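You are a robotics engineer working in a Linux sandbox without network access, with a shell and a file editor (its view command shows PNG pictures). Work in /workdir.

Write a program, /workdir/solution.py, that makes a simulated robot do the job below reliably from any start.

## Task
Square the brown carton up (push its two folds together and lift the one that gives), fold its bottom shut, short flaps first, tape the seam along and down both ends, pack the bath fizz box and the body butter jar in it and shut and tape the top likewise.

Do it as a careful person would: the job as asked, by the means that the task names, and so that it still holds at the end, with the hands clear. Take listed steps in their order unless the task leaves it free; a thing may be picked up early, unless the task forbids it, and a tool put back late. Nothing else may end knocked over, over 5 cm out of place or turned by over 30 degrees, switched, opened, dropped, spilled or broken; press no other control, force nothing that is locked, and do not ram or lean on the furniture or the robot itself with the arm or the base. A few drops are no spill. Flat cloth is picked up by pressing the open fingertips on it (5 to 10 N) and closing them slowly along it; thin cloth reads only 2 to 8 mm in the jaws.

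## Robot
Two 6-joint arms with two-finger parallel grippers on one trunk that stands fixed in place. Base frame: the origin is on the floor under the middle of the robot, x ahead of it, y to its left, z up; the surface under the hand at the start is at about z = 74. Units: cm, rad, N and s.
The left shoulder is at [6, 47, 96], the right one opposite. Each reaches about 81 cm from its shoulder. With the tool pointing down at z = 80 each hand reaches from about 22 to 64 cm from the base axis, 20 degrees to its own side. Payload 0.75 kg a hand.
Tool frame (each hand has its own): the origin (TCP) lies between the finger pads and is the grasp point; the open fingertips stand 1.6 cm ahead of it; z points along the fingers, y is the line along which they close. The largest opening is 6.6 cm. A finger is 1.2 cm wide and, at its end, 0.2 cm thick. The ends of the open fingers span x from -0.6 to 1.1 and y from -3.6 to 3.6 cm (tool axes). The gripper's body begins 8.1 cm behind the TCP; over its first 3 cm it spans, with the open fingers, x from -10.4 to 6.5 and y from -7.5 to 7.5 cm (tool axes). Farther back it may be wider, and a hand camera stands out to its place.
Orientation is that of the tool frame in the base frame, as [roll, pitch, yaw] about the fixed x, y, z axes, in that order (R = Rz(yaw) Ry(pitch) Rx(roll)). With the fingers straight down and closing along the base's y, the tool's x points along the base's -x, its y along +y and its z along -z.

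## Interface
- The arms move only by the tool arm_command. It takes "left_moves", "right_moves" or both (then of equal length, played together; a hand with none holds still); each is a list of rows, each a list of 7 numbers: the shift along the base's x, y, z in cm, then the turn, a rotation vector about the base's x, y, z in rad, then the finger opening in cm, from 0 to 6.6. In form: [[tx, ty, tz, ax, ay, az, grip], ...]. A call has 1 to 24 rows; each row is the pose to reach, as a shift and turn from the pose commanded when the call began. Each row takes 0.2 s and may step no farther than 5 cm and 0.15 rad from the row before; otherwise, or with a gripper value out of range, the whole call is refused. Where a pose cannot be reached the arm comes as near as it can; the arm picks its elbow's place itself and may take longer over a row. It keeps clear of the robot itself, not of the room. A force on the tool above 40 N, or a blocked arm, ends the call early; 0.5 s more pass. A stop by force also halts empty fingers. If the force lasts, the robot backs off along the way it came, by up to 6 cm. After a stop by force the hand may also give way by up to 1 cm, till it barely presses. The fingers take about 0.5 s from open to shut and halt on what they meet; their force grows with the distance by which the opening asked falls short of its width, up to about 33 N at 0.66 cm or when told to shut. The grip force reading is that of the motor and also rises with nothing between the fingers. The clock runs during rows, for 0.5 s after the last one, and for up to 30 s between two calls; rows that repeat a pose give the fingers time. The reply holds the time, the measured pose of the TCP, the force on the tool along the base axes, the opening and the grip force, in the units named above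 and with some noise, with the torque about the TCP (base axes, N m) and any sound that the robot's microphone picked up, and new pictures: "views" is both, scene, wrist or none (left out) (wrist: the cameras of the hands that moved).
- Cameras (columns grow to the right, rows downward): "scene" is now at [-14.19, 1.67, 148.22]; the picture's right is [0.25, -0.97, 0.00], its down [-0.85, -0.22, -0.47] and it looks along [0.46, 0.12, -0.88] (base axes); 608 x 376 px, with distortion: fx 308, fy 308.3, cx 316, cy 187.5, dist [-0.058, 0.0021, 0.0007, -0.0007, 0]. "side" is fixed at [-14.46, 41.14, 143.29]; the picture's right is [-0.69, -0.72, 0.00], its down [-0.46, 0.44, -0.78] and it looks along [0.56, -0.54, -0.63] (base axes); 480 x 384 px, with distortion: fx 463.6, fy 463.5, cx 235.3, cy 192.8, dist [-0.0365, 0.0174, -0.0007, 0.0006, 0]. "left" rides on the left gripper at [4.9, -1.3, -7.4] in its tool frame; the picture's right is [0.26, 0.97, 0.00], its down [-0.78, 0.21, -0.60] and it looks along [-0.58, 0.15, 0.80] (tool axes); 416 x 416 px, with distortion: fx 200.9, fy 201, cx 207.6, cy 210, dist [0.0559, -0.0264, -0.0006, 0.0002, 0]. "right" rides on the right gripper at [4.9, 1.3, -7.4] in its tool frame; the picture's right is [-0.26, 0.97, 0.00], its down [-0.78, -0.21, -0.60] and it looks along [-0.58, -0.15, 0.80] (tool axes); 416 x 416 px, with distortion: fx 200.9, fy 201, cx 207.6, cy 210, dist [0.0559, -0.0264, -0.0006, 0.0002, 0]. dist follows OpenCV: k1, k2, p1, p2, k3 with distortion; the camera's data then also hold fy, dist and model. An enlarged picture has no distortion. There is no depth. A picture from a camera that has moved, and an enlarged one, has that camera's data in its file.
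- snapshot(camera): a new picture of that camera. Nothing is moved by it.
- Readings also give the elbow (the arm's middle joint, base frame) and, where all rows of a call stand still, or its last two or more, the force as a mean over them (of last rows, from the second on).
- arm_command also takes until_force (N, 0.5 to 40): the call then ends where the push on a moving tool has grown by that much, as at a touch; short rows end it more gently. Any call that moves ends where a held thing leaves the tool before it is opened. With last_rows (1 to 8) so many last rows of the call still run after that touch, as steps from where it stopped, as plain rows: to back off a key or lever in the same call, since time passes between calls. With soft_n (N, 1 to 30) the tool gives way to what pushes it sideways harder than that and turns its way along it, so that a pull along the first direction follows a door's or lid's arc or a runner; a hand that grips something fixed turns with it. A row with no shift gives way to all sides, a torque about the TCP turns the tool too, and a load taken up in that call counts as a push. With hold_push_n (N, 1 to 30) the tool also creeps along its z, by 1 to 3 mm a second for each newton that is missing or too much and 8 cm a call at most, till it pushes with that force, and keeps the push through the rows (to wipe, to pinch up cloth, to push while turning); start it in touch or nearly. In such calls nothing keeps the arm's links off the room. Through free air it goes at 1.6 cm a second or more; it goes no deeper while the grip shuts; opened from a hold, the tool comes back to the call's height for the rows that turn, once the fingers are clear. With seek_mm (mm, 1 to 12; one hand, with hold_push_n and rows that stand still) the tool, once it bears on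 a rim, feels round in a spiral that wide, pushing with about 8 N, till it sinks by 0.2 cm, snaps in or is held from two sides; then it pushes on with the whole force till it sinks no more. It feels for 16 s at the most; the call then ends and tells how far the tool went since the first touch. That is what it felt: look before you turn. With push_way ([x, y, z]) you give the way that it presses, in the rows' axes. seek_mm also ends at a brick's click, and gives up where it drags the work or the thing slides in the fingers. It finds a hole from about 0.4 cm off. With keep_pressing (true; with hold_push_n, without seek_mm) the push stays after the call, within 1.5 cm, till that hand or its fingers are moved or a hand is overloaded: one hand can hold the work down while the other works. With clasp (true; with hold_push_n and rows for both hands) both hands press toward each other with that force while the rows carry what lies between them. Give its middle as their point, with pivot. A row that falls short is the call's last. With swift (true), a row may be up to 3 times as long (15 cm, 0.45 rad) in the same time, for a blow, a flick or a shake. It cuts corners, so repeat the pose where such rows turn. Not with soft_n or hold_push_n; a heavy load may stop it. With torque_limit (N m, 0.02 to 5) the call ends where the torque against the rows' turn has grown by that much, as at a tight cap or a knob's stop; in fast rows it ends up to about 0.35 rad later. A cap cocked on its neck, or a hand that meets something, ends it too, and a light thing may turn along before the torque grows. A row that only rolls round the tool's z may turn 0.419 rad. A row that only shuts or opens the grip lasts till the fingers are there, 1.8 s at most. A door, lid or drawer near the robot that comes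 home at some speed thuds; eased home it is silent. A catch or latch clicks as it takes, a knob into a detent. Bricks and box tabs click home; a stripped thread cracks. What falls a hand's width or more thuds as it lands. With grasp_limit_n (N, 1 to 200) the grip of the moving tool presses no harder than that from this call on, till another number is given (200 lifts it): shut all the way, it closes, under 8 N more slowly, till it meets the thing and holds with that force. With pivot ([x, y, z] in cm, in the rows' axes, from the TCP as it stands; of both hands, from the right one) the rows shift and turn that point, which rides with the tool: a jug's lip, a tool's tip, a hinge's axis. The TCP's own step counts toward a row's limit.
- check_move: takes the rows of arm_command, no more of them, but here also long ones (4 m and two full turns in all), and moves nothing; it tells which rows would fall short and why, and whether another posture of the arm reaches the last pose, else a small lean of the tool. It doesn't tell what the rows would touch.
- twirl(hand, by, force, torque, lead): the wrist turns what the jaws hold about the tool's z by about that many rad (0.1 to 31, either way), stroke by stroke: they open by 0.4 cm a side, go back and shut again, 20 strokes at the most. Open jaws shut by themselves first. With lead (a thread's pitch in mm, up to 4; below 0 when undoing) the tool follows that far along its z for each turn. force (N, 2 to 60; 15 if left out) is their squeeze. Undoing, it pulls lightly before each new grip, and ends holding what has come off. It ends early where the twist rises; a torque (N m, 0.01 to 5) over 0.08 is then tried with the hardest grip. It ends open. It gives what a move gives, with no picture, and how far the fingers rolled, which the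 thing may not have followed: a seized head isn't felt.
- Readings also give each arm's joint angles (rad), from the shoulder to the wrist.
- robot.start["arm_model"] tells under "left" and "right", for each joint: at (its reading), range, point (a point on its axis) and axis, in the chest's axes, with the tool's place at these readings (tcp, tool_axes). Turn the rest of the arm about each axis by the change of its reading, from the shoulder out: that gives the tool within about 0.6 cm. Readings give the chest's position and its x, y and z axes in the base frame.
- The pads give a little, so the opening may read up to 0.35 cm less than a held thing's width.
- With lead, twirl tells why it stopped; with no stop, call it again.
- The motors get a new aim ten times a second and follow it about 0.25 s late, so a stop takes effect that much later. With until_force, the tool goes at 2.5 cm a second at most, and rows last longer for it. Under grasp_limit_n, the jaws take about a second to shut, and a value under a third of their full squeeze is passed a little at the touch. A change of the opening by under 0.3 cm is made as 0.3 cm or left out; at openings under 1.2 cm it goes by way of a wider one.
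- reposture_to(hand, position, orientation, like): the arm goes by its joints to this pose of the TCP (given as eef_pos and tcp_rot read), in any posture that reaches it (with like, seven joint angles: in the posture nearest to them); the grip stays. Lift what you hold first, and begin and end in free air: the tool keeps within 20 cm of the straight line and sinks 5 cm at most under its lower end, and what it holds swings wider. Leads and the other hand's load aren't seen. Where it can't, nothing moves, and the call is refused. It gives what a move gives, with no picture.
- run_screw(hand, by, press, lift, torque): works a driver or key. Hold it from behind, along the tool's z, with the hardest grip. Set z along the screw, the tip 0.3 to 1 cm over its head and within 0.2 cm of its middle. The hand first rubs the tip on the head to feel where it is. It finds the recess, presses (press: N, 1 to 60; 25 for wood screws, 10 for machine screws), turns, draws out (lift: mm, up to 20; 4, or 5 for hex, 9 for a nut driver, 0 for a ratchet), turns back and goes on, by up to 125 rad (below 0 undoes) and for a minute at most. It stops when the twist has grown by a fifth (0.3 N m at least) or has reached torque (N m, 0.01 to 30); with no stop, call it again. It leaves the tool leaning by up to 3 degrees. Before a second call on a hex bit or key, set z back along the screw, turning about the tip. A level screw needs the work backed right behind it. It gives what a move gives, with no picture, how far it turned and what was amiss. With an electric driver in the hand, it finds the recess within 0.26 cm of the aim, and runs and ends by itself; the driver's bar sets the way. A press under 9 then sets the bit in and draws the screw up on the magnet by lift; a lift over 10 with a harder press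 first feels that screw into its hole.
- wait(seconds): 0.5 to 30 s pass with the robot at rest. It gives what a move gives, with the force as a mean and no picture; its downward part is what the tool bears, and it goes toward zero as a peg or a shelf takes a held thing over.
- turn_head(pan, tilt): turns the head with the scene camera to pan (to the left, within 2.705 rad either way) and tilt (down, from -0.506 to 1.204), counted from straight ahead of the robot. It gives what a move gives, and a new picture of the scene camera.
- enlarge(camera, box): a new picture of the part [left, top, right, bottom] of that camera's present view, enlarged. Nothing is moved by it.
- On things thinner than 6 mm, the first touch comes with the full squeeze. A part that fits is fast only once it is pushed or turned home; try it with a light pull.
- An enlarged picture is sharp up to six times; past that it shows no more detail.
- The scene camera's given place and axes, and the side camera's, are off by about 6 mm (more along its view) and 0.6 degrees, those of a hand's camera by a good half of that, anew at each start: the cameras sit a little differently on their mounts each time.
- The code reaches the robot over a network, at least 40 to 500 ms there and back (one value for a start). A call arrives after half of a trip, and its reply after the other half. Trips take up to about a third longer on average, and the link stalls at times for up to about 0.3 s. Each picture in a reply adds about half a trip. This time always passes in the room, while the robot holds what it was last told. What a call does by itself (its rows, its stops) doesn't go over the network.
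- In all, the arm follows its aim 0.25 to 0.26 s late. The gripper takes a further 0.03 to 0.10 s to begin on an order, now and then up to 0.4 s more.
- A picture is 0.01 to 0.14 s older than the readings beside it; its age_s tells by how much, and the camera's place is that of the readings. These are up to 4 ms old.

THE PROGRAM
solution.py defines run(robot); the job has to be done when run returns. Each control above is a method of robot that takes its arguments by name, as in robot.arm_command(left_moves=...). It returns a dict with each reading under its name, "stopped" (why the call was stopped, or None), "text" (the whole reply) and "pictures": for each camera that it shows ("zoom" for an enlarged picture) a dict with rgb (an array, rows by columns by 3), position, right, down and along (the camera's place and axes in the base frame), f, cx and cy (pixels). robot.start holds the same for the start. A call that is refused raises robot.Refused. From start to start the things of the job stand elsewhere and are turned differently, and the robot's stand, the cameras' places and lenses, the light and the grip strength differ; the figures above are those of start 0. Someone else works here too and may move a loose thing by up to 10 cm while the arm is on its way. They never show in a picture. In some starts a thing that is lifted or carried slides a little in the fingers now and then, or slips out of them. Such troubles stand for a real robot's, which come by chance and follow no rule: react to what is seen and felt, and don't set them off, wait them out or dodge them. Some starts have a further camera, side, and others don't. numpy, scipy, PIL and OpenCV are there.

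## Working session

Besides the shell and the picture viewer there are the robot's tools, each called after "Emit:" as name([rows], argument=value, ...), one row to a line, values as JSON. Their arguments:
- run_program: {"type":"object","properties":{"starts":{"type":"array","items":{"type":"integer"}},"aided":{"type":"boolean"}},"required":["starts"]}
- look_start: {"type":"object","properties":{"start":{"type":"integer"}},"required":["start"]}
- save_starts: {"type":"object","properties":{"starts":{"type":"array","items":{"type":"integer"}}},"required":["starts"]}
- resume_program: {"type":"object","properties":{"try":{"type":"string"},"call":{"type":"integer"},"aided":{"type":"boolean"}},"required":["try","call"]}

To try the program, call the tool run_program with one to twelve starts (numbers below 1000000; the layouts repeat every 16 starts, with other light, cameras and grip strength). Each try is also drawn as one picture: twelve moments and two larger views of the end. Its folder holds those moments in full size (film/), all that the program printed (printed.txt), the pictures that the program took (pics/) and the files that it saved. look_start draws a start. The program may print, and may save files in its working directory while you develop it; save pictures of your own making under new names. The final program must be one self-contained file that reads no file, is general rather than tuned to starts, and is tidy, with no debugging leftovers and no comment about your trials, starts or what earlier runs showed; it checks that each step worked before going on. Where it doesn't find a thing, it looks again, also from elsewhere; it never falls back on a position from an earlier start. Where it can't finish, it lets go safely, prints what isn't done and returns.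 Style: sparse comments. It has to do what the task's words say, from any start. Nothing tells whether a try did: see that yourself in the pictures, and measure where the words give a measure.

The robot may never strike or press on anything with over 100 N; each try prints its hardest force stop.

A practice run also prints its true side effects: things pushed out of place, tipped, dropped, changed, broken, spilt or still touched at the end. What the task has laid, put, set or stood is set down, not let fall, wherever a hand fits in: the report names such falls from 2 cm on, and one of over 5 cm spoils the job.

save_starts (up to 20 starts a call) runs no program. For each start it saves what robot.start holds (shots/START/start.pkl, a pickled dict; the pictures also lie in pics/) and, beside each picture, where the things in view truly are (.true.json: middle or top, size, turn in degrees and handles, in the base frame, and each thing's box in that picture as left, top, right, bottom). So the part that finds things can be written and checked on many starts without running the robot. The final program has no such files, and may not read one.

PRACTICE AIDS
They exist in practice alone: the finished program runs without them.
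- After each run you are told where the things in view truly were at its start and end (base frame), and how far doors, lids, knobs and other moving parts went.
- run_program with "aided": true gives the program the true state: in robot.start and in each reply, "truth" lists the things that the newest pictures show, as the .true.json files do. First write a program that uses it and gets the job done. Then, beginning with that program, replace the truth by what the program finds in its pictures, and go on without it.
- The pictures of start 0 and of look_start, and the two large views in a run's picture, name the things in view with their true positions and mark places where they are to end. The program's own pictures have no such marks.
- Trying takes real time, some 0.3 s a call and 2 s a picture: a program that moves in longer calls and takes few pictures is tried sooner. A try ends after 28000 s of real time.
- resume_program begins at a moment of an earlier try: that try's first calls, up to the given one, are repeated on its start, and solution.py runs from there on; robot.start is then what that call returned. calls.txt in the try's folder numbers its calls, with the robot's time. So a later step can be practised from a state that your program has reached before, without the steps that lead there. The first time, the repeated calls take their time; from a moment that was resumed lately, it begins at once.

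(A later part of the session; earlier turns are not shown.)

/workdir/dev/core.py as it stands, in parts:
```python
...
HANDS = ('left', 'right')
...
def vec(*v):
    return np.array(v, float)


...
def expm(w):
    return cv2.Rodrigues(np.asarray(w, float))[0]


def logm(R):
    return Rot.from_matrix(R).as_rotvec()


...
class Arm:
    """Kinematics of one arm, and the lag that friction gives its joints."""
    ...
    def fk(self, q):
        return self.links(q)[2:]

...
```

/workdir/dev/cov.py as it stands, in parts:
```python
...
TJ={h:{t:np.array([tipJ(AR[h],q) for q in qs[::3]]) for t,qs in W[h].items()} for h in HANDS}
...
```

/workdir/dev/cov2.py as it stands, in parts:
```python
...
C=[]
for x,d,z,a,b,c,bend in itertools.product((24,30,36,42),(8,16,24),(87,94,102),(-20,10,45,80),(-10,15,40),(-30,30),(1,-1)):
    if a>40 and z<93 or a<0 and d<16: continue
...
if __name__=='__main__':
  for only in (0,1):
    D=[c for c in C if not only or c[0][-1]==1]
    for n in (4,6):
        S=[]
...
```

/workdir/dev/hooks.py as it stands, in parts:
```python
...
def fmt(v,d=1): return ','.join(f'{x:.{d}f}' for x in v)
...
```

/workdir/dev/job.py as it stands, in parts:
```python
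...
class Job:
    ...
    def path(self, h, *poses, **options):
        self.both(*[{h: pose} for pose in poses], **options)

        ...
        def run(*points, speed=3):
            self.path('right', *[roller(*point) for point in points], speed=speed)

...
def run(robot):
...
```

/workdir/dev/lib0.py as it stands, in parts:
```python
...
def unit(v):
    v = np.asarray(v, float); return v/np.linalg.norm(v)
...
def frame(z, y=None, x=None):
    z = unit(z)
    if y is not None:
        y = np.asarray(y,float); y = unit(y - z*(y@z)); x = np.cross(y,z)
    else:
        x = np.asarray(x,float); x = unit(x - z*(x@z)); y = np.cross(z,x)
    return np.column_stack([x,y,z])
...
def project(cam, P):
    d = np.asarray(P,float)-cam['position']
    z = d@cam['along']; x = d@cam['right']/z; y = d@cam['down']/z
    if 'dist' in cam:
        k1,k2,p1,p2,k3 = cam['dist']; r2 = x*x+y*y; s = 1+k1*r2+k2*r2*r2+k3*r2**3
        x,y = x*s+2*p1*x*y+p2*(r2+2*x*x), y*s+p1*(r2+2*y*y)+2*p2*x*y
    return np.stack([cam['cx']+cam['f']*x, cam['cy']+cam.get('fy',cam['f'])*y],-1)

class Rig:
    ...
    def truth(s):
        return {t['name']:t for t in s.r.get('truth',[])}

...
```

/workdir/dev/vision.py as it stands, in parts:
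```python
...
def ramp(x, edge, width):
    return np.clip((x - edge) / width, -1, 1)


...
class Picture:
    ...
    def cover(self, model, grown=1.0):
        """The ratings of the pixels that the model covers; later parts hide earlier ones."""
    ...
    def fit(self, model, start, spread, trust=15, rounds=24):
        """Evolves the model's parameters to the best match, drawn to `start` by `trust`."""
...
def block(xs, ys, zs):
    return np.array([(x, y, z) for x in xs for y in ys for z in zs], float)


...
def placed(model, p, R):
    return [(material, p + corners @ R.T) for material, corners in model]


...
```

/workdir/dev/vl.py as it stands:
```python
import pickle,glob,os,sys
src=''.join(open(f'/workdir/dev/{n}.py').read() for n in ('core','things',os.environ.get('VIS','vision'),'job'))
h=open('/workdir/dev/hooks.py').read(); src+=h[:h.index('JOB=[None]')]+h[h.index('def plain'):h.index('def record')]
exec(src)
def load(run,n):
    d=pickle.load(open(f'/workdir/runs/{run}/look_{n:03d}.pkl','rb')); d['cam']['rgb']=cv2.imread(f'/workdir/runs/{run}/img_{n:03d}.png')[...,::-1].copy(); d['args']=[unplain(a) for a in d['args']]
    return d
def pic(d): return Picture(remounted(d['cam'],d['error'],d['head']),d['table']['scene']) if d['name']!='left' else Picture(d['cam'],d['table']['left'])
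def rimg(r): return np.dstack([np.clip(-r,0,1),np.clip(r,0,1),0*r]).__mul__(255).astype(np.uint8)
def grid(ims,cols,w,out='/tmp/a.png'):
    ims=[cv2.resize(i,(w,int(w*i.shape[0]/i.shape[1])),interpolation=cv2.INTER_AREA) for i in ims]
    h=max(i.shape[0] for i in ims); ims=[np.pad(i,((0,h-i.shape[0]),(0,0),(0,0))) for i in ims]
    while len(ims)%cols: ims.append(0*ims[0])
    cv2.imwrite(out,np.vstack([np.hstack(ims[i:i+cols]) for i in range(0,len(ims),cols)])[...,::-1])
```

View /tmp/a.png

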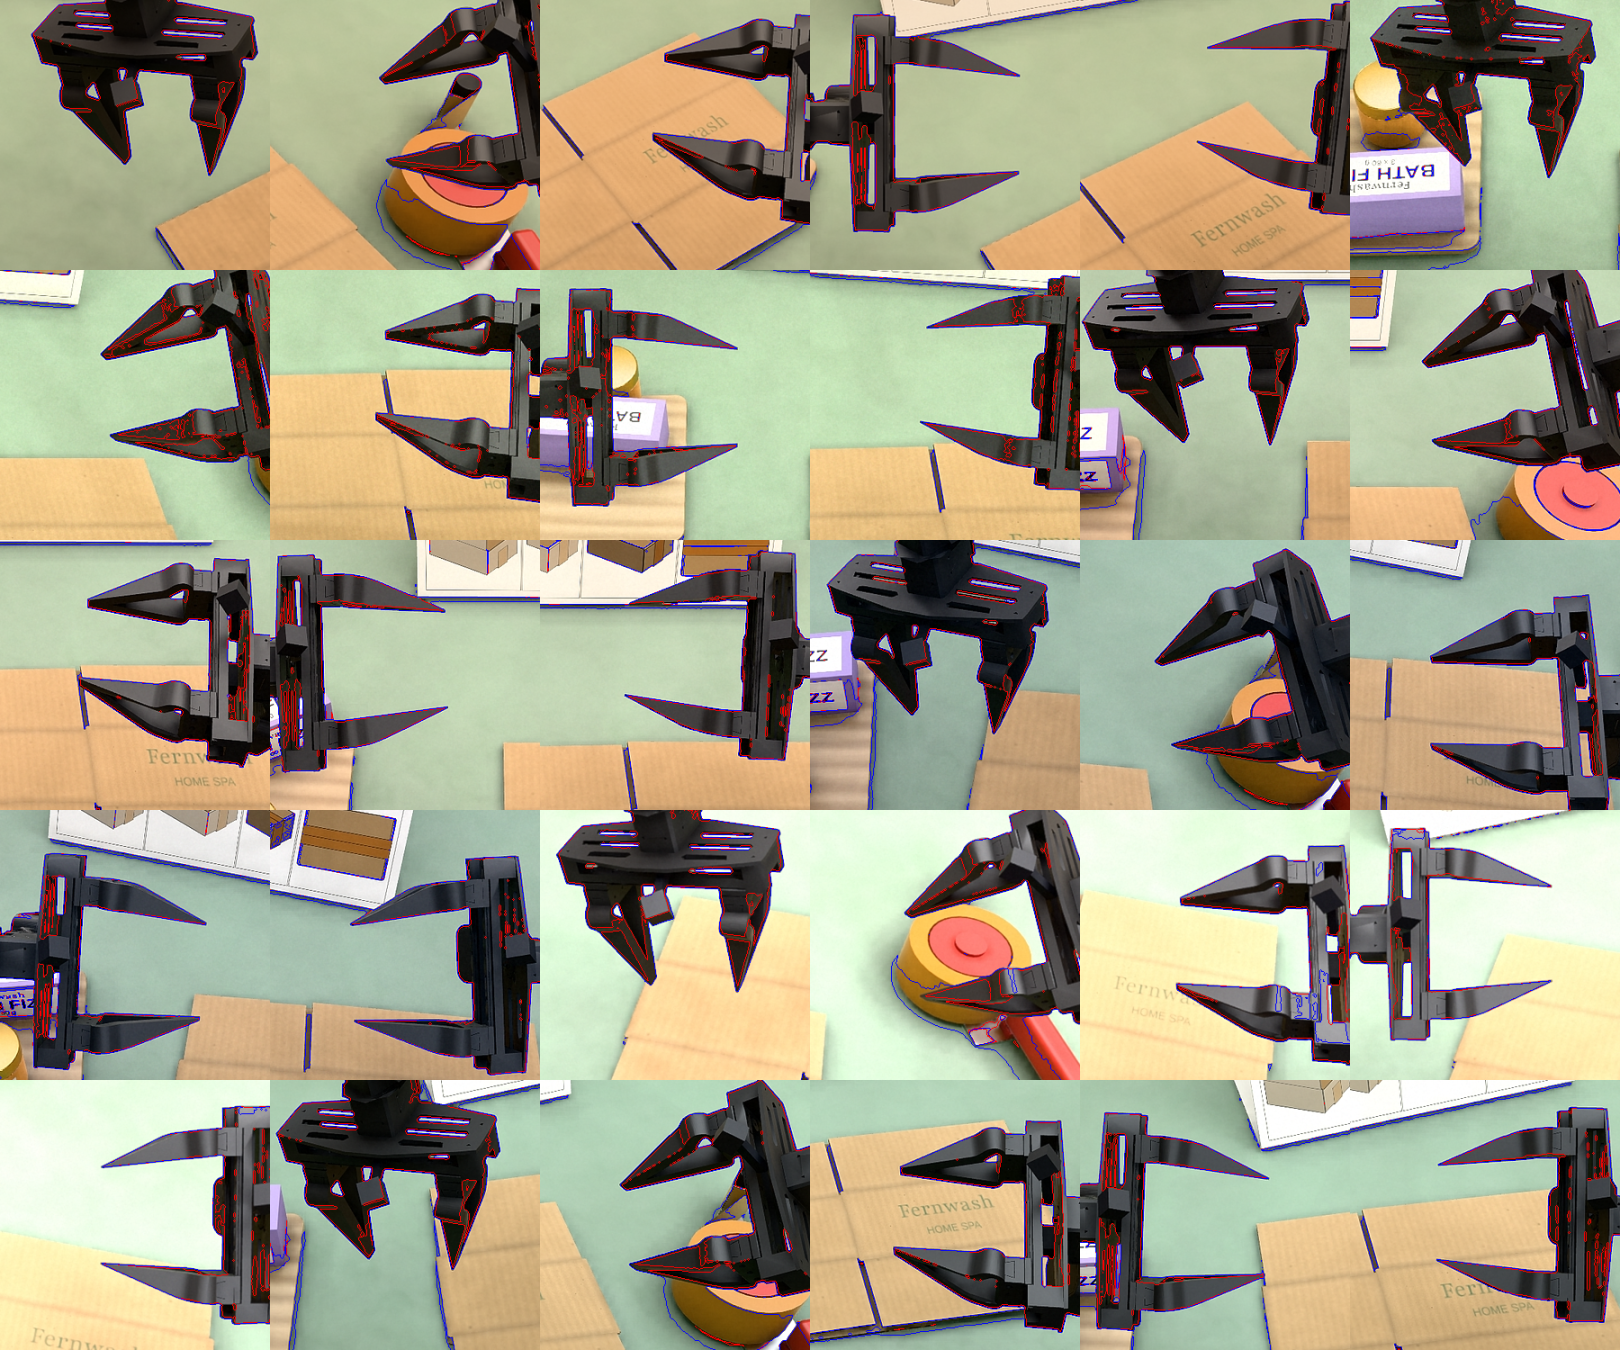

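```bash
cd /workdir/dev && cat > fg.py <<'E'
from vl import *
import time
st=pickle.load(open('/workdir/shots/0/start.pkl','rb')); AR={h:Arm(st,h) for h in HANDS}
RUNS=(45,46,36,34,42,43)
def fingers(w0=0.4,y0=3.3,t0=0.15,w1=2.1,yi=4.2,yo=5.7,ym=4.85,m=0.7):
    f=np.r_[block((-w0,w0),(y0,y0+t0),(1.6,)),block((-(w0+w1)/2,(w0+w1)/2),(ym,),(-0.7,)),block((-w1,w1),(yi,yo),(-3,))]
    halo=np.concatenate([f+d for d in block((-m,m),(-m,m),(m,))])
    return [(k,c*(1,s,1)) for k,c in(('air',halo),('hand',f)) for s in(1,-1)]
def get(run,n):
    d=load(run,n); P=pic(d); dark=-ramp(P.light+np.maximum(P.hue[...,1]-0.6,0),-0.5,0.15)
    P.rating={'hand':dark.astype(np.float32),'air':-dark.astype(np.float32)}
    r=d['read']; h=d['args'][0]; P.h=h; P.q=np.array(r[h+'_joint angles'])[AR[h].used]; P.p=vec(*r[h+'_eef_pos']); P.R=Rot.from_euler('xyz',r[h+'_tcp_rot']).as_matrix(); P.run=run; P.n=n
    v=unit(P.p-P.cam['position']); P.E=frame(v,x=P.cam['right'])[:,:2]
    return P
def posed(P,x): return P.p+P.E@x[:2],P.R@expm(np.radians(x[2:]))
def draw(P,G,p,R):
    im=P.cam['rgb'].copy()
    for k,c in placed(G,p,R):
        cv2.polylines(im,[cv2.convexHull(project(P.cam,c).astype(np.int32))],True,(255,0,255) if k=='hand' else (0,0,255),1)
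    return im[20:360,134:474]
if __name__=='__main__':
    PS=[get(f'086_start{r}',n) for r in RUNS for n in range(5,25)]
    g=vec(0.4,3.3,0.15,2.1,4.2,5.7,4.85)
    for P in PS: P.x=np.zeros(5)
    sub=PS[::3]
    for it in range(3):
        G=fingers(*g); t=time.time()
        for P in sub: P.x=P.fit(lambda *x:placed(G,*posed(P,np.array(x))),P.x,(1.5,1.5,2,2,2) if it==0 else (.3,.3,2,2,2),1); P.s=P.cover(placed(G,*posed(P,P.x))).mean()
        print(time.time()-t,np.round(sorted(P.s for P in sub),2))
        good=[P for P in sub if P.s>np.median([P.s for P in sub])-0.1]
        from scipy.optimize import minimize
        g=minimize(lambda g:-sum(P.cover(placed(fingers(*g)[2:],*posed(P,P.x))).sum() for P in good),g,method='Nelder-Mead',options=dict(initial_simplex=g+np.eye(8,7)*0.2,maxfev=300)).x; print(g.round(2))
    grid([draw(P,fingers(*g),*posed(P,P.x)) for P in sub[:18]],6,270)
E
python3 fg.py
```

```text
9.088223934173584 [0.67 0.77 0.8  0.8  0.82 0.83 0.83 0.84 0.84 0.84 0.85 0.86 0.87 0.88 0.88 0.89 0.89 0.9  0.9  0.91 0.91 0.91 0.91 0.92 0.92 0.92 0.92 0.92 0.93 0.93 0.93
 0.93 0.94 0.94 0.94 0.94 0.95 0.95 0.95 0.95]
[0.43 3.42 0.26 2.07 4.14 5.76 4.68]
8.671404123306274 [0.71 0.8  0.8  0.82 0.86 0.86 0.87 0.87 0.88 0.88 0.89 0.89 0.89 0.9  0.9  0.91 0.92 0.92 0.92 0.93 0.93 0.93 0.94 0.94 0.94 0.95 0.95 0.95 0.95 0.95 0.96
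 0.96 0.96 0.97 0.97 0.97 0.97 0.98 0.98 0.98]
[0.41 3.43 0.26 2.08 4.14 5.76 4.7 ]
8.437584161758423 [0.71 0.8  0.81 0.83 0.86 0.86 0.87 0.88 0.88 0.88 0.89 0.89 0.9  0.9  0.91 0.92 0.92 0.92 0.93 0.93 0.93 0.94 0.94 0.94 0.95 0.95 0.95 0.95 0.95 0.96 0.96
 0.96 0.96 0.97 0.97 0.97 0.97 0.97 0.98 0.98]
[0.41 3.44 0.25 2.07 4.15 5.76 4.7 ]
```

View /tmp/a.png

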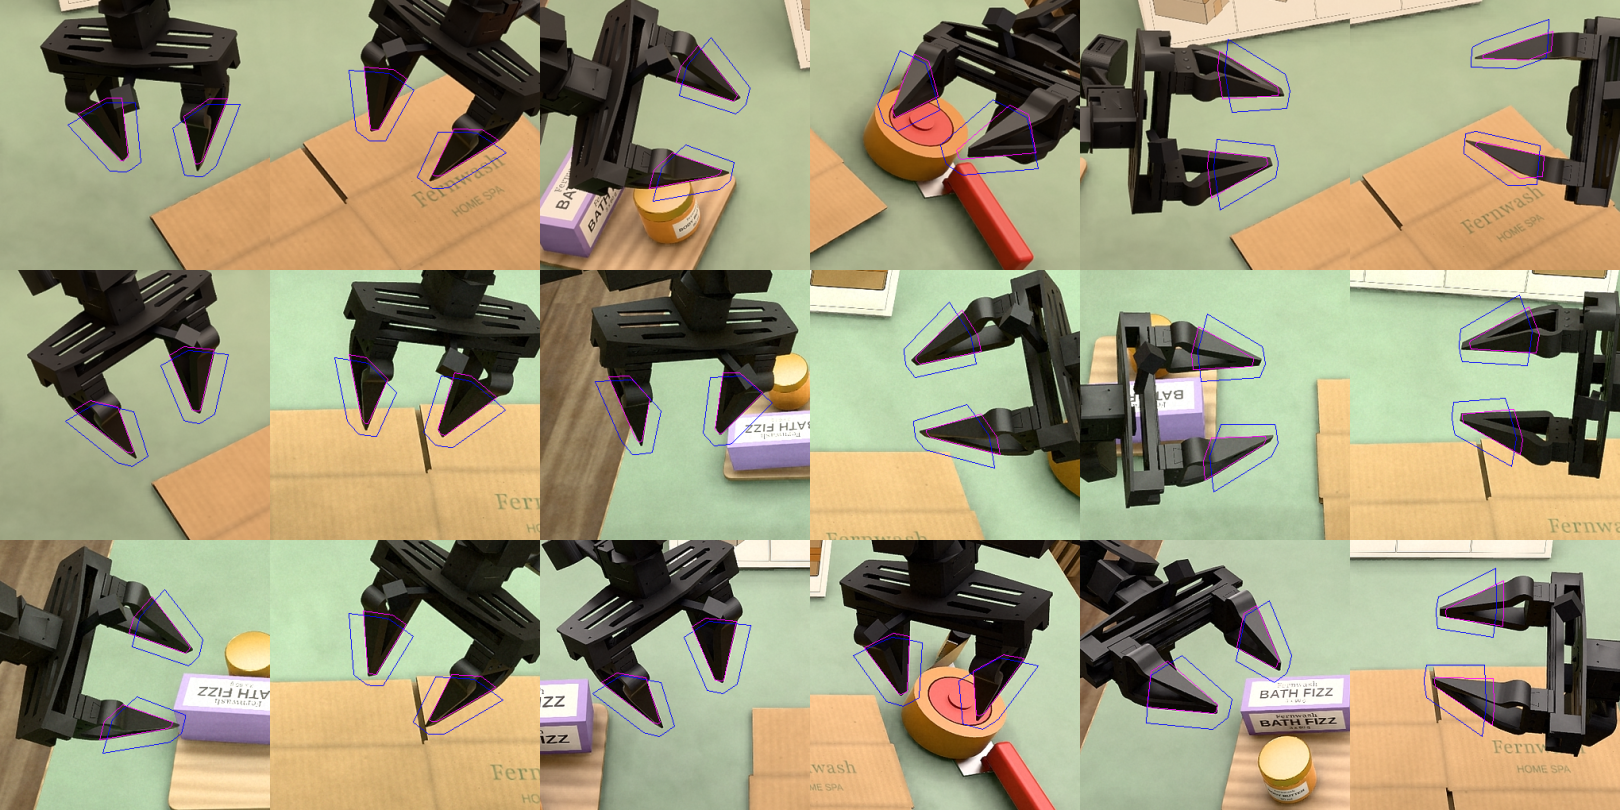

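```bash
cd /workdir/dev && cat > fg2.py <<'E'
from fg import *
def fingers2(w0=0.4,y0=3.4,t0=0.25,w1=1.6,yi=3.95,yo=5.2,m=0.7):
    tip=block((-w0,w0),(y0,y0+t0),(1.6,)); base=block((-w1,w1),(yi,yo),(-1.7,)); f=np.r_[tip,base]
    halo=np.concatenate([f+d for d in block((-m,m),(-m,m),(m,))])
    return [(k,c*(1,s,1)) for k,c in(('air',halo),('hand',f),(None,np.r_[base,1.5*base-0.5*tip])) for s in(1,-1)]
if __name__=='__main__':
    PS=[get(f'086_start{r}',n) for r in RUNS for n in range(5,25)]
    G=fingers2(); out=[]
    for P in PS:
        P.x=P.fit(lambda *x:placed(G,*posed(P,np.array(x))),np.zeros(5),(1.5,1.5,2,2,2),1); P.s=P.cover(placed(G,*posed(P,P.x))).mean()
        out.append(dict(run=P.run,n=P.n,h=P.h,q=P.q,p=P.p,R=P.R,E=P.E,x=P.x,s=P.s,eye=P.cam['position']))
    pickle.dump(out,open('/tmp/fg2.pkl','wb')); print(np.round(sorted(P.s for P in PS),2)[:30])
    grid([draw(P,G,*posed(P,P.x)) for P in sorted(PS,key=lambda P:P.s)[:12]],6,270)
E
python3 fg2.py; cat > fg3.py <<'E'
from fg import *
D=pickle.load(open('/tmp/fg2.pkl','rb'))
def resid(d,dq,t):
    A=AR[d['h']]; p0,R0=A.fk(d['q']); p1,R1=A.fk(d['q']+np.radians(dq))
    return np.r_[(p1-p0+R1@t)@d['E']-d['x'][:2],np.degrees(logm(R0.T@R1))-d['x'][2:]]
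Wt=1/vec(.12,.12,1.5,1.5,1.5)
def solve(S,t=np.zeros(3)): return least_squares(lambda dq:np.r_[np.concatenate([resid(d,dq,t)*Wt for d in S]),dq/3],np.zeros(6),loss='soft_l1')
sets={(r,h):[d for d in D if d['run'].endswith(str(r)) and d['h']==h] for h in HANDS for r in RUNS}
if __name__=='__main__':
  print('fk vs read',np.abs([AR[d['h']].fk(d['q'])[0]-d['p'] for d in D]).max(0))
  for z in(-.3,-.15,0,.15,.3): print(z,sum(solve(S,vec(0,0,z)).cost for S in sets.values()))
  RR=[]
  for k,S in sets.items():
    s=solve(S); R=np.array([resid(d,s.x,np.zeros(3)) for d in S]); RR.append(R)
    print(k,fmt(s.x),'before',fmt(np.sqrt(np.mean([d['x']**2 for d in S],0)),2),'after',fmt(np.sqrt(np.mean(R**2,0)),2))
  RR=np.array(RR); print(RR[:6].mean(0).T); print(RR[6:].mean(0).T)
E
python3 fg3.py
```

```text
[0.58 0.59 0.61 0.71 0.75 0.76 0.78 0.78 0.78 0.79 0.8  0.8  0.8  0.8  0.81 0.81 0.81 0.82 0.83 0.83 0.84 0.84 0.84 0.84 0.85 0.85 0.86 0.87 0.87 0.88]
fk vs read [0.08 0.07 0.07]
-0.3 1313.87927482307
-0.15 1354.6240151569289
0 1412.2937282067187
0.15 1481.873293038668
0.3 1559.6647187033368
(45, 'left') 0.1,0.3,-0.2,-0.1,-0.7,-0.1 before 0.29,0.20,5.05,11.78,3.28 after 0.19,0.14,5.05,11.99,3.24
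(46, 'left') -0.1,-0.0,0.4,0.2,-1.2,-0.5 before 0.34,0.26,5.19,12.10,3.51 after 0.19,0.16,5.11,12.16,3.46
(36, 'left') -0.7,-0.5,1.4,2.4,-2.2,3.4 before 0.70,0.45,4.67,12.12,6.44 after 0.19,0.18,4.00,11.40,6.10
(34, 'left') 1.4,-0.3,-0.3,-3.7,1.1,-0.4 before 0.43,0.98,6.68,13.63,5.15 after 0.21,0.21,6.66,14.61,3.28
(42, 'left') -0.7,0.2,-0.9,0.5,2.2,3.0 before 0.47,0.92,4.78,11.82,4.50 after 0.29,0.15,4.97,11.50,4.22
(43, 'left') 0.1,-0.3,0.6,-0.8,-0.8,1.4 before 0.30,0.49,5.13,10.87,3.51 after 0.20,0.17,4.97,11.29,3.71
(45, 'right') -2.7,-0.8,1.6,5.0,-1.1,-0.7 before 1.69,1.58,5.95,12.44,3.51 after 0.94,1.96,4.51,11.09,3.21
(46, 'right') -2.2,-0.3,1.1,3.7,-0.9,1.5 before 0.95,0.84,5.50,8.64,5.94 after 0.35,0.23,3.97,7.53,4.57
(36, 'right') -1.4,0.4,-0.7,2.1,1.5,3.7 before 1.41,1.72,4.67,9.96,5.17 after 1.27,1.80,4.31,9.72,3.31
(34, 'right') 1.8,-0.5,1.1,-2.8,-3.0,2.2 before 0.45,1.63,5.50,9.93,3.81 after 0.18,0.13,5.17,11.16,3.86
(42, 'right') -0.2,-0.1,0.3,0.0,-0.7,0.3 before 0.32,0.20,4.83,10.93,3.19 after 0.24,0.16,4.67,10.95,3.30
(43, 'right') -0.7,0.2,0.4,1.1,-1.4,3.4 before 0.43,0.21,4.71,8.69,5.10 after 0.21,0.15,4.25,8.38,4.37
[[  0.05  -0.18  -0.28   0.02   0.13   0.12   0.06   0.44   0.03  -0.22]
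 [  0.     0.08   0.05   0.05   0.2   -0.07  -0.3   -0.24   0.1    0.11]
 [ -5.1    6.32   6.59   5.7   -6.1    2.26  -1.95   1.58   5.6    5.64]
 [-13.74 -15.13 -16.15 -13.75   8.73  -4.68  -6.38  -3.02 -14.22 -14.23]
 [ -4.92   0.78   1.11   0.44   2.02   0.57  -4.7  -10.08   0.34   0.75]]
[[ -0.05   0.29   0.13  -0.11  -0.14  -0.24  -0.17  -1.45  -0.05   0.19]
 [  0.01  -0.     0.07   0.12   0.1   -0.13  -0.34  -2.17   0.14   0.1 ]
 [  5.4   -4.15  -6.76  -3.67   7.35  -0.91   0.37  -1.95  -2.65  -3.94]
 [-11.39  -7.72 -13.75  -9.93  10.07  -0.87  -3.08  -6.89  -7.71 -10.03]
 [  6.24  -1.48  -1.37  -0.01  -3.31  -0.83   5.94   2.71  -0.57   0.45]]
```

```bash
cd /workdir/dev && cat > fg4.py <<'E'
from fg import *
from fg2 import fingers2
def sight(P,G,dq,t=np.zeros(3),start=None):
    A=AR[P.h]; p,R=A.fk(P.q+np.radians(dq)); p=p+R@t
    model=lambda *x:placed(G,p+P.E@x,R)
    x=max(block(*[np.arange(-4,4.1,0.5)]*2,(0,))[:,:2],key=lambda x:P.cover(model(*x)).sum()) if start is None else (start-p)@P.E
    x=P.fit(model,x,(0.3,0.3),1,6); P.s=P.cover(model(*x)).mean(); P.at=p+P.E@x; P.Q=R
def resid(P,dq,t):
    p,R=AR[P.h].fk(P.q+np.radians(dq)); return (p+R@t-P.at)@P.E
def solve(S,t=np.zeros(3)): return least_squares(lambda dq:np.r_[np.concatenate([resid(P,dq,t)/0.12 for P in S]),dq/vec(1.2,1,1.2,3,2.5,1)],np.zeros(6),loss='soft_l1')
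if __name__=='__main__':
  PS=[get(f'086_start{r}',n) for r in RUNS for n in range(5,25)]
  sets={(r,h):[P for P in PS if P.run.endswith(str(r)) and P.h==h] for h in HANDS for r in RUNS}
  g=vec(0.4,3.4,0.25,1.6,3.95,5.2); DQ={k:np.zeros(6) for k in sets}
  from scipy.optimize import minimize
  for it in range(4):
    G=fingers2(*g)
    for k,S in sets.items():
        for P in S: sight(P,G,DQ[k],start=getattr(P,'at',None))
        DQ[k]=solve(S).x
    print([(z,round(sum(solve(S,vec(0,0,z)).cost for S in sets.values()))) for z in(-.3,-.15,0,.15,.3)])
    if it in(1,2):
        good=[P for P in PS if P.s>0.88][::2]
        g=minimize(lambda g:-sum(P.cover(placed(fingers2(*g)[2:4]+G[4:],P.at,P.Q)).sum() for P in good),g,method='Nelder-Mead',options=dict(initial_simplex=g+np.eye(7,6)*0.2,maxfev=250)).x; print(g.round(2))
  RR=[]; print(np.round(sorted(P.s for P in PS),2)[::6])
  for k,S in sets.items():
    R=np.array([resid(P,DQ[k],np.zeros(3)) for P in S]); RR.append(R)
    print(k,fmt(DQ[k]),'before',fmt(np.sqrt(np.mean([resid(P,np.zeros(6),np.zeros(3))**2 for P in S],0)),2),'after',fmt(np.sqrt(np.mean(R**2,0)),2))
  RR=np.array(RR); print(RR[:6].mean(0).T); print(RR[6:].mean(0).T)
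  pickle.dump([{k:getattr(P,k) for k in('run','n','h','q','E','at','s','p')} for P in PS],open('/tmp/fg4.pkl','wb'))
  grid([draw(P,G[:4],P.at,P.Q) for P in sorted(PS,key=lambda P:P.s)[:72:6]],6,270)
E
python3 fg4.py
```

```text
[(-0.3, 166), (-0.15, 192), (0, 235), (0.15, 290), (0.3, 355)]
[(-0.3, 157), (-0.15, 191), (0, 242), (0.15, 304), (0.3, 373)]
[0.68 3.52 0.1  1.39 3.78 5.16]
[(-0.3, 148), (-0.15, 181), (0, 231), (0.15, 292), (0.3, 360)]
[0.69 3.49 0.1  1.44 3.78 5.09]
[(-0.3, 136), (-0.15, 164), (0, 211), (0.15, 269), (0.3, 337)]
[0.54 0.72 0.77 0.8  0.83 0.84 0.85 0.86 0.87 0.88 0.89 0.9  0.9  0.91 0.91 0.91 0.92 0.93 0.93 0.94]
(45, 'left') 0.2,-0.0,-0.1,-0.0,-0.8,-0.0 before 0.30,0.16 after 0.16,0.12
(46, 'left') -0.1,0.1,0.3,0.3,-1.2,0.0 before 0.32,0.23 after 0.18,0.12
(36, 'left') -0.7,-0.4,1.3,2.1,-2.3,-0.0 before 0.67,0.43 after 0.17,0.13
(34, 'left') 1.2,0.1,-0.6,-3.5,0.8,-0.0 before 0.36,0.95 after 0.21,0.13
(42, 'left') -0.6,-0.0,-0.8,0.3,2.1,0.0 before 0.42,0.94 after 0.23,0.15
(43, 'left') 0.1,-0.2,0.6,-0.8,-0.9,0.0 before 0.27,0.47 after 0.18,0.15
(45, 'right') -2.7,-0.8,1.5,4.9,-1.3,0.0 before 1.08,1.19 after 0.22,0.24
(46, 'right') -2.1,-0.7,1.2,3.4,-0.9,-0.0 before 0.89,0.86 after 0.21,0.22
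(36, 'right') -1.5,0.2,-0.6,2.1,1.4,-0.0 before 0.48,1.16 after 0.20,0.15
(34, 'right') 1.5,-0.0,0.8,-3.5,-3.1,-0.0 before 0.44,1.65 after 0.20,0.15
(42, 'right') 0.5,-2.5,1.6,0.9,-0.5,-0.0 before 0.88,1.01 after 0.65,0.87
(43, 'right') -0.7,-0.0,0.5,1.0,-1.2,0.0 before 0.39,0.20 after 0.15,0.14
[[ 0.01 -0.13 -0.19 -0.01  0.12  0.17  0.17  0.33  0.03 -0.23]
 [ 0.07  0.02  0.   -0.01  0.11 -0.05 -0.22 -0.17  0.14  0.11]]
[[ 0.01  0.19 -0.29 -0.1  -0.09 -0.15 -0.19 -0.32 -0.1   0.19]
 [-0.   -0.03 -0.43  0.15  0.13 -0.1  -0.33 -0.29  0.17  0.04]]
```

```bash
cd /workdir/dev && cat > fg5.py <<'E'
from fg import *
class O: pass
PS=[]
for d in pickle.load(open('/tmp/fg4.pkl','rb')): o=O(); o.__dict__=d; PS.append(o)
from fg4 import resid
sets={(r,h):[P for P in PS if P.run.endswith(str(r)) and P.h==h and not(h=='right' and P.n==10)] for h in HANDS for r in RUNS}
def allres(x): return np.concatenate([np.r_[np.concatenate([resid(P,x[3+6*i:9+6*i],x[:3])/0.1 for P in S]),x[3+6*i:9+6*i]/vec(1.5,1,1.2,3,2.5,1)] for i,S in enumerate(sets.values())])
s=least_squares(allres,np.zeros(75),loss='soft_l1'); t=s.x[:3]; print(t)
RR={h:[] for h in HANDS}
for i,(k,S) in enumerate(sets.items()):
    dq=s.x[3+6*i:9+6*i]; R=np.array([resid(P,dq,t) for P in S]); RR[k[1]].append(R); print(k,fmt(dq),fmt(np.sqrt(np.mean(R**2,0)),2),fmt([P.s for P in S],2))
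for h in HANDS: print(np.mean(RR[h],0).T)
E
python3 fg5.py
```

```text
[ 0.18 -0.01 -0.38]
(45, 'left') 0.5,0.2,-0.3,-0.0,-0.6,0.0 0.09,0.12 0.87,0.94,0.88,0.93,0.78,0.89,0.87,0.92,0.93,0.94
(46, 'left') 0.2,0.2,0.2,0.4,-0.9,0.0 0.09,0.10 0.84,0.91,0.83,0.92,0.80,0.89,0.84,0.91,0.92,0.89
(36, 'left') -0.4,-0.5,1.3,2.1,-2.0,-0.0 0.10,0.09 0.93,0.89,0.88,0.90,0.87,0.90,0.90,0.84,0.88,0.88
(34, 'left') 1.5,0.2,-0.6,-3.5,1.0,0.0 0.09,0.10 0.77,0.92,0.77,0.76,0.74,0.91,0.83,0.87,0.78,0.93
(42, 'left') -0.3,-0.0,-0.9,0.3,2.4,0.1 0.12,0.08 0.93,0.90,0.86,0.87,0.64,0.85,0.91,0.89,0.87,0.89
(43, 'left') 0.4,-0.0,0.4,-0.8,-0.6,-0.0 0.05,0.05 0.86,0.93,0.77,0.90,0.83,0.93,0.90,0.91,0.82,0.93
(45, 'right') -2.2,-0.7,1.5,4.9,-1.2,-0.0 0.09,0.15 0.85,0.92,0.91,0.82,0.91,0.88,0.95,0.91,0.91
(46, 'right') -1.6,-0.7,1.2,3.4,-0.9,0.0 0.08,0.12 0.88,0.84,0.93,0.70,0.91,0.89,0.94,0.94,0.84
(36, 'right') -1.1,0.0,-0.3,2.5,1.4,0.0 0.09,0.03 0.94,0.91,0.90,0.76,0.85,0.93,0.78,0.90,0.91
(34, 'right') 1.8,0.1,0.8,-3.3,-3.0,0.0 0.14,0.16 0.86,0.94,0.87,0.54,0.93,0.84,0.86,0.82,0.94
(42, 'right') 0.2,-0.4,0.4,-0.1,-0.8,0.0 0.10,0.06 0.87,0.91,0.86,0.70,0.93,0.85,0.89,0.71,0.92
(43, 'right') -0.3,0.2,0.3,0.9,-1.2,0.0 0.05,0.06 0.93,0.90,0.86,0.74,0.91,0.94,0.95,0.84,0.90
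[[-0.01  0.02 -0.03 -0.07 -0.08 -0.03  0.02  0.1  -0.04 -0.  ]
 [ 0.1   0.01 -0.05 -0.05 -0.12  0.02  0.02  0.    0.    0.01]]
[[ 0.    0.02 -0.02  0.02  0.04 -0.04 -0.1  -0.01  0.04]
 [ 0.03 -0.06  0.07 -0.15  0.01 -0.02 -0.06  0.08 -0.02]]
```

View /tmp/a.png

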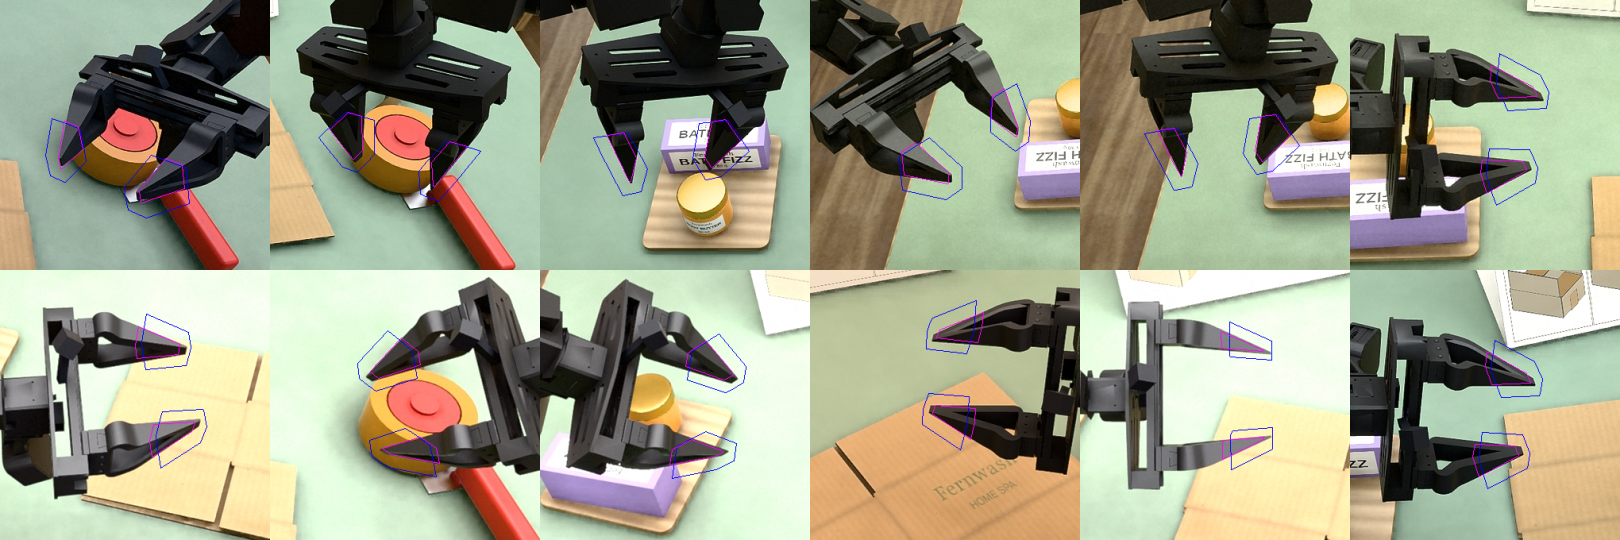

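```bash
cd /workdir/dev && cat > fg6.py <<'E'
from fg import *
from cov import TJ
class O: pass
PS=[]
for d in pickle.load(open('/tmp/fg4.pkl','rb')): o=O(); o.__dict__=d; o.k=(o.n-5)//2; PS.append(o)
from fg4 import resid,solve
t=vec(.18,0,-.38)
sets={(r,h):[P for P in PS if P.run.endswith(str(r)) and P.h==h and not(h=='right' and P.n==10)] for h in HANDS for r in RUNS}
full={k:solve(S,t).x for k,S in sets.items()}
for sub in((0,1,3,5,6),(0,3,4,5),(0,1,3,4,5,6),(0,3,5),(0,3,5,7)):
    E={}
    for k,S in sets.items():
        dq=solve([P for P in S if P.k in sub],t).x
        for n,J in TJ[k[1]].items(): E.setdefault(n,[]).append(np.mean((J@(dq-full[k]))**2,0))
    print(sub,' '.join(f'{n[:6]} {fmt(np.sqrt(np.mean(v,0)),2)}' for n,v in E.items()))
for h in HANDS:
  print(h)
  for r in RUNS: print(r,' | '.join(f'{n[:6]} {fmt(np.mean(J@full[r,h],0))}' for n,J in TJ[h].items()))
for r in RUNS:
    run=sorted(g for g in glob.glob(f'/workdir/runs/0[78]*_start{r}') if '086' not in g and '085' not in g)[-1]
    L=[json.loads(l) for l in open(run+'/truth.jsonl')] if os.path.exists(run+'/truth.jsonl') else []
    L=[a for a,b in zip(L,L[1:]) if a['tag'].startswith('touch') and not b['tag'].startswith('touch')]
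    for a in L[:1]:
        for h in HANDS:
            q=np.array(a['r'][h+'_joint angles'])[AR[h].used]; z=lambda q:(lambda p,R:(p+1.6*R[:,2])[2]-74)(*AR[h].fk(q)); print(r,h,round(z(q),2),round(z(q+np.radians(full[r,h])),2),a['r'][h+'_force'][2])
E
python3 fg6.py; sed -e 's/for only in (0,1)/for only in (1,)/; s/for n in (4,6)/for n in (5,6)/; s/g\[0\]>60/g[0]>57 or abs(g[1]+8)>33/; s/(8,16,24)/(9,14,19,24)/; s/(24,30,36,42),/(22,26,30,35,40),/; s/(87,94,102)/(87,96,103)/' cov2.py > cov3.py; python3 cov3.py
```

```text
(0, 1, 3, 5, 6) lift_f 0.14,0.07,0.20 bend_s 0.14,0.09,0.24 roll_o 0.15,0.09,0.17 fold_s 0.25,0.10,0.31 fold_r 0.25,0.12,0.28 tape 0.26,0.11,0.30 pack 0.14,0.04,0.20
(0, 3, 4, 5) lift_f 0.11,0.10,0.19 bend_s 0.10,0.08,0.24 roll_o 0.10,0.09,0.20 fold_s 0.16,0.12,0.33 fold_r 0.16,0.10,0.28 tape 0.18,0.13,0.28 pack 0.08,0.06,0.21
(0, 1, 3, 4, 5, 6) lift_f 0.05,0.04,0.07 bend_s 0.05,0.05,0.09 roll_o 0.06,0.05,0.07 fold_s 0.09,0.05,0.12 fold_r 0.08,0.05,0.11 tape 0.09,0.04,0.11 pack 0.07,0.03,0.09
(0, 3, 5) lift_f 0.27,0.12,0.37 bend_s 0.32,0.09,0.36 roll_o 0.15,0.15,0.33 fold_s 0.27,0.12,0.44 fold_r 0.28,0.11,0.42 tape 0.31,0.14,0.43 pack 0.28,0.09,0.62
(0, 3, 5, 7) lift_f 0.18,0.11,0.30 bend_s 0.21,0.11,0.32 roll_o 0.14,0.11,0.24 fold_s 0.30,0.14,0.42 fold_r 0.30,0.14,0.38 tape 0.32,0.15,0.38 pack 0.18,0.07,0.44
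left
45 lift_f -0.1,-0.5,0.1 | bend_s -0.0,-0.4,0.1 | roll_o -0.5,-0.3,0.1 | fold_s -0.4,-0.6,0.1 | fold_r -0.3,-0.6,0.1 | tape -0.2,-0.5,0.0 | pack -0.3,-0.6,0.1
46 lift_f -0.0,-0.2,-0.2 | bend_s 0.1,-0.2,-0.2 | roll_o -0.5,-0.1,0.0 | fold_s -0.3,-0.3,-0.2 | fold_r -0.2,-0.3,-0.2 | tape -0.1,-0.3,-0.2 | pack -0.2,-0.4,-0.2
36 lift_f 0.2,0.0,0.1 | bend_s 0.3,0.1,0.1 | roll_o -0.4,0.3,0.6 | fold_s -0.3,-0.0,-0.2 | fold_r -0.2,-0.1,-0.1 | tape 0.0,-0.1,-0.2 | pack -0.2,-0.4,-0.3
34 lift_f -0.8,-0.3,-0.2 | bend_s -0.9,-0.3,-0.3 | roll_o -1.2,-0.6,-0.8 | fold_s -0.5,-0.5,0.3 | fold_r -0.5,-0.5,0.2 | tape -0.6,-0.2,0.0 | pack -0.3,-0.2,0.4
42 lift_f -0.2,0.1,0.3 | bend_s -0.3,-0.0,0.4 | roll_o 1.3,-0.2,0.1 | fold_s 0.3,0.5,0.2 | fold_r 0.2,0.5,0.2 | tape -0.0,0.3,0.5 | pack 0.0,0.6,0.3
43 lift_f -0.2,0.0,-0.2 | bend_s -0.2,0.0,-0.3 | roll_o -0.8,0.0,-0.2 | fold_s -0.3,-0.2,-0.1 | fold_r -0.3,-0.2,-0.1 | tape -0.2,-0.1,-0.2 | pack -0.1,-0.2,-0.1
right
45 lift_f -0.4,-0.2,0.4 | bend_s 0.3,-0.6,0.4 | roll_o 2.2,-1.6,0.7 | fold_s 0.8,-0.3,0.7 | fold_r 0.8,-0.9,0.2 | tape 1.0,-0.8,-0.5
46 lift_f -0.4,-0.2,0.3 | bend_s 0.1,-0.5,0.4 | roll_o 1.5,-1.2,0.6 | fold_s 0.6,-0.3,0.6 | fold_r 0.6,-0.7,0.2 | tape 0.7,-0.7,-0.3
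36 lift_f 1.2,-0.2,0.2 | bend_s 1.3,-0.1,0.4 | roll_o 1.7,-0.7,-0.2 | fold_s 0.1,-0.2,0.6 | fold_r 0.2,-0.2,0.4 | tape 0.5,-0.5,0.0
34 lift_f -2.3,0.6,-0.4 | bend_s -2.5,0.2,-0.7 | roll_o -2.7,1.1,0.4 | fold_s -0.1,0.4,-1.1 | fold_r -0.3,0.3,-0.9 | tape -0.8,0.9,-0.3
42 lift_f -0.5,0.2,0.1 | bend_s -0.5,0.0,0.1 | roll_o -0.4,0.1,0.4 | fold_s 0.0,0.1,0.1 | fold_r -0.0,0.0,0.1 | tape -0.1,0.1,0.2
43 lift_f -0.6,0.1,-0.1 | bend_s -0.4,-0.1,-0.2 | roll_o 0.2,-0.2,0.2 | fold_s 0.3,0.1,-0.2 | fold_r 0.3,-0.1,-0.3 | tape 0.2,0.1,-0.4
45 left 0.32 0.35 9.5
45 right -0.15 0.28 17.8
46 left 0.4 0.24 9.7
46 right -0.01 0.39 14.9
36 left 0.03 0.14 8.1
36 right 0.52 0.6 14.7
34 left 0.62 0.45 11.0
34 right 0.19 0.12 28.9
42 left 0.25 0.6 13.7
42 right 0.38 0.45 13.2
43 left 0.46 0.29 13.1
43 right 0.16 0.11 14.4
542
(35, 9, 96, 45, -10, 30, 1) 0.9,0.2,1.8,0.8,0.5,0.6 0.6,0.0,2.1,1.0,0.6,0.2
(22, 14, 103, 10, 40, -30, 1) 0.9,0.4,1.3,0.6,1.8,1.6 0.7,0.1,1.7,0.6,1.8,1.6
(22, 9, 96, 80, -10, 30, 1) 1.1,0.2,2.4,2.8,0.8,-0.9 0.8,-0.1,2.7,2.4,1.0,-0.8
(40, 9, 87, 10, 15, -30, 1) 0.8,0.9,0.9,0.3,1.5,1.4 0.6,0.6,1.4,0.3,1.3,1.4
(22, 14, 103, 45, 15, -30, 1) 0.9,-0.0,1.9,0.9,1.0,1.6 0.6,-0.3,2.2,0.9,1.2,1.5
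left lift_f .19,.20,.22 bend_s .19,.19,.22 roll_o .20,.17,.23 fold_s .20,.20,.24 fold_r .20,.21,.25 tape .20,.18,.23 pack .22,.20,.26 dq 0.23,0.29,0.31,0.30,0.20,1.23
right lift_f .24,.16,.14 bend_s .22,.19,.19 roll_o .19,.17,.19 fold_s .20,.21,.24 fold_r .19,.20,.21 tape .23,.20,.24 dq 0.27,0.32,0.34,0.32,0.23,1.30
(40, 24, 87, 10, 15, -30, 1) 0.6,0.5,1.5,0.3,1.3,1.4 0.3,0.4,1.8,0.3,1.2,1.3
(22, 14, 103, 80, 40, -30, 1) 0.7,0.3,2.0,1.5,1.5,1.0 0.4,0.1,2.2,1.3,1.7,1.1
(35, 9, 96, 80, -10, 30, 1) 0.8,0.3,2.1,2.3,0.9,-0.8 0.5,0.2,2.4,2.0,1.1,-0.8
(40, 9, 87, 10, 15, -30, 1) 0.8,0.9,0.9,0.3,1.5,1.4 0.6,0.6,1.4,0.3,1.3,1.4
(22, 14, 103, 45, -10, 30, 1) 1.1,-0.2,2.1,0.3,0.5,1.3 0.8,-0.6,2.4,0.6,0.7,1.0
(22, 9, 87, 10, 15, -30, 1) 1.1,0.5,1.6,0.4,1.1,1.7 0.9,0.2,2.0,0.4,1.0,1.7
left lift_f .17,.19,.20 bend_s .17,.17,.20 roll_o .20,.16,.21 fold_s .18,.19,.22 fold_r .18,.20,.23 tape .18,.17,.21 pack .19,.19,.24 dq 0.21,0.29,0.32,0.22,0.24,1.05
right lift_f .27,.14,.14 bend_s .25,.16,.18 roll_o .18,.15,.20 fold_s .17,.18,.22 fold_r .16,.18,.19 tape .20,.17,.22 dq 0.23,0.33,0.36,0.26,0.29,1.08
```

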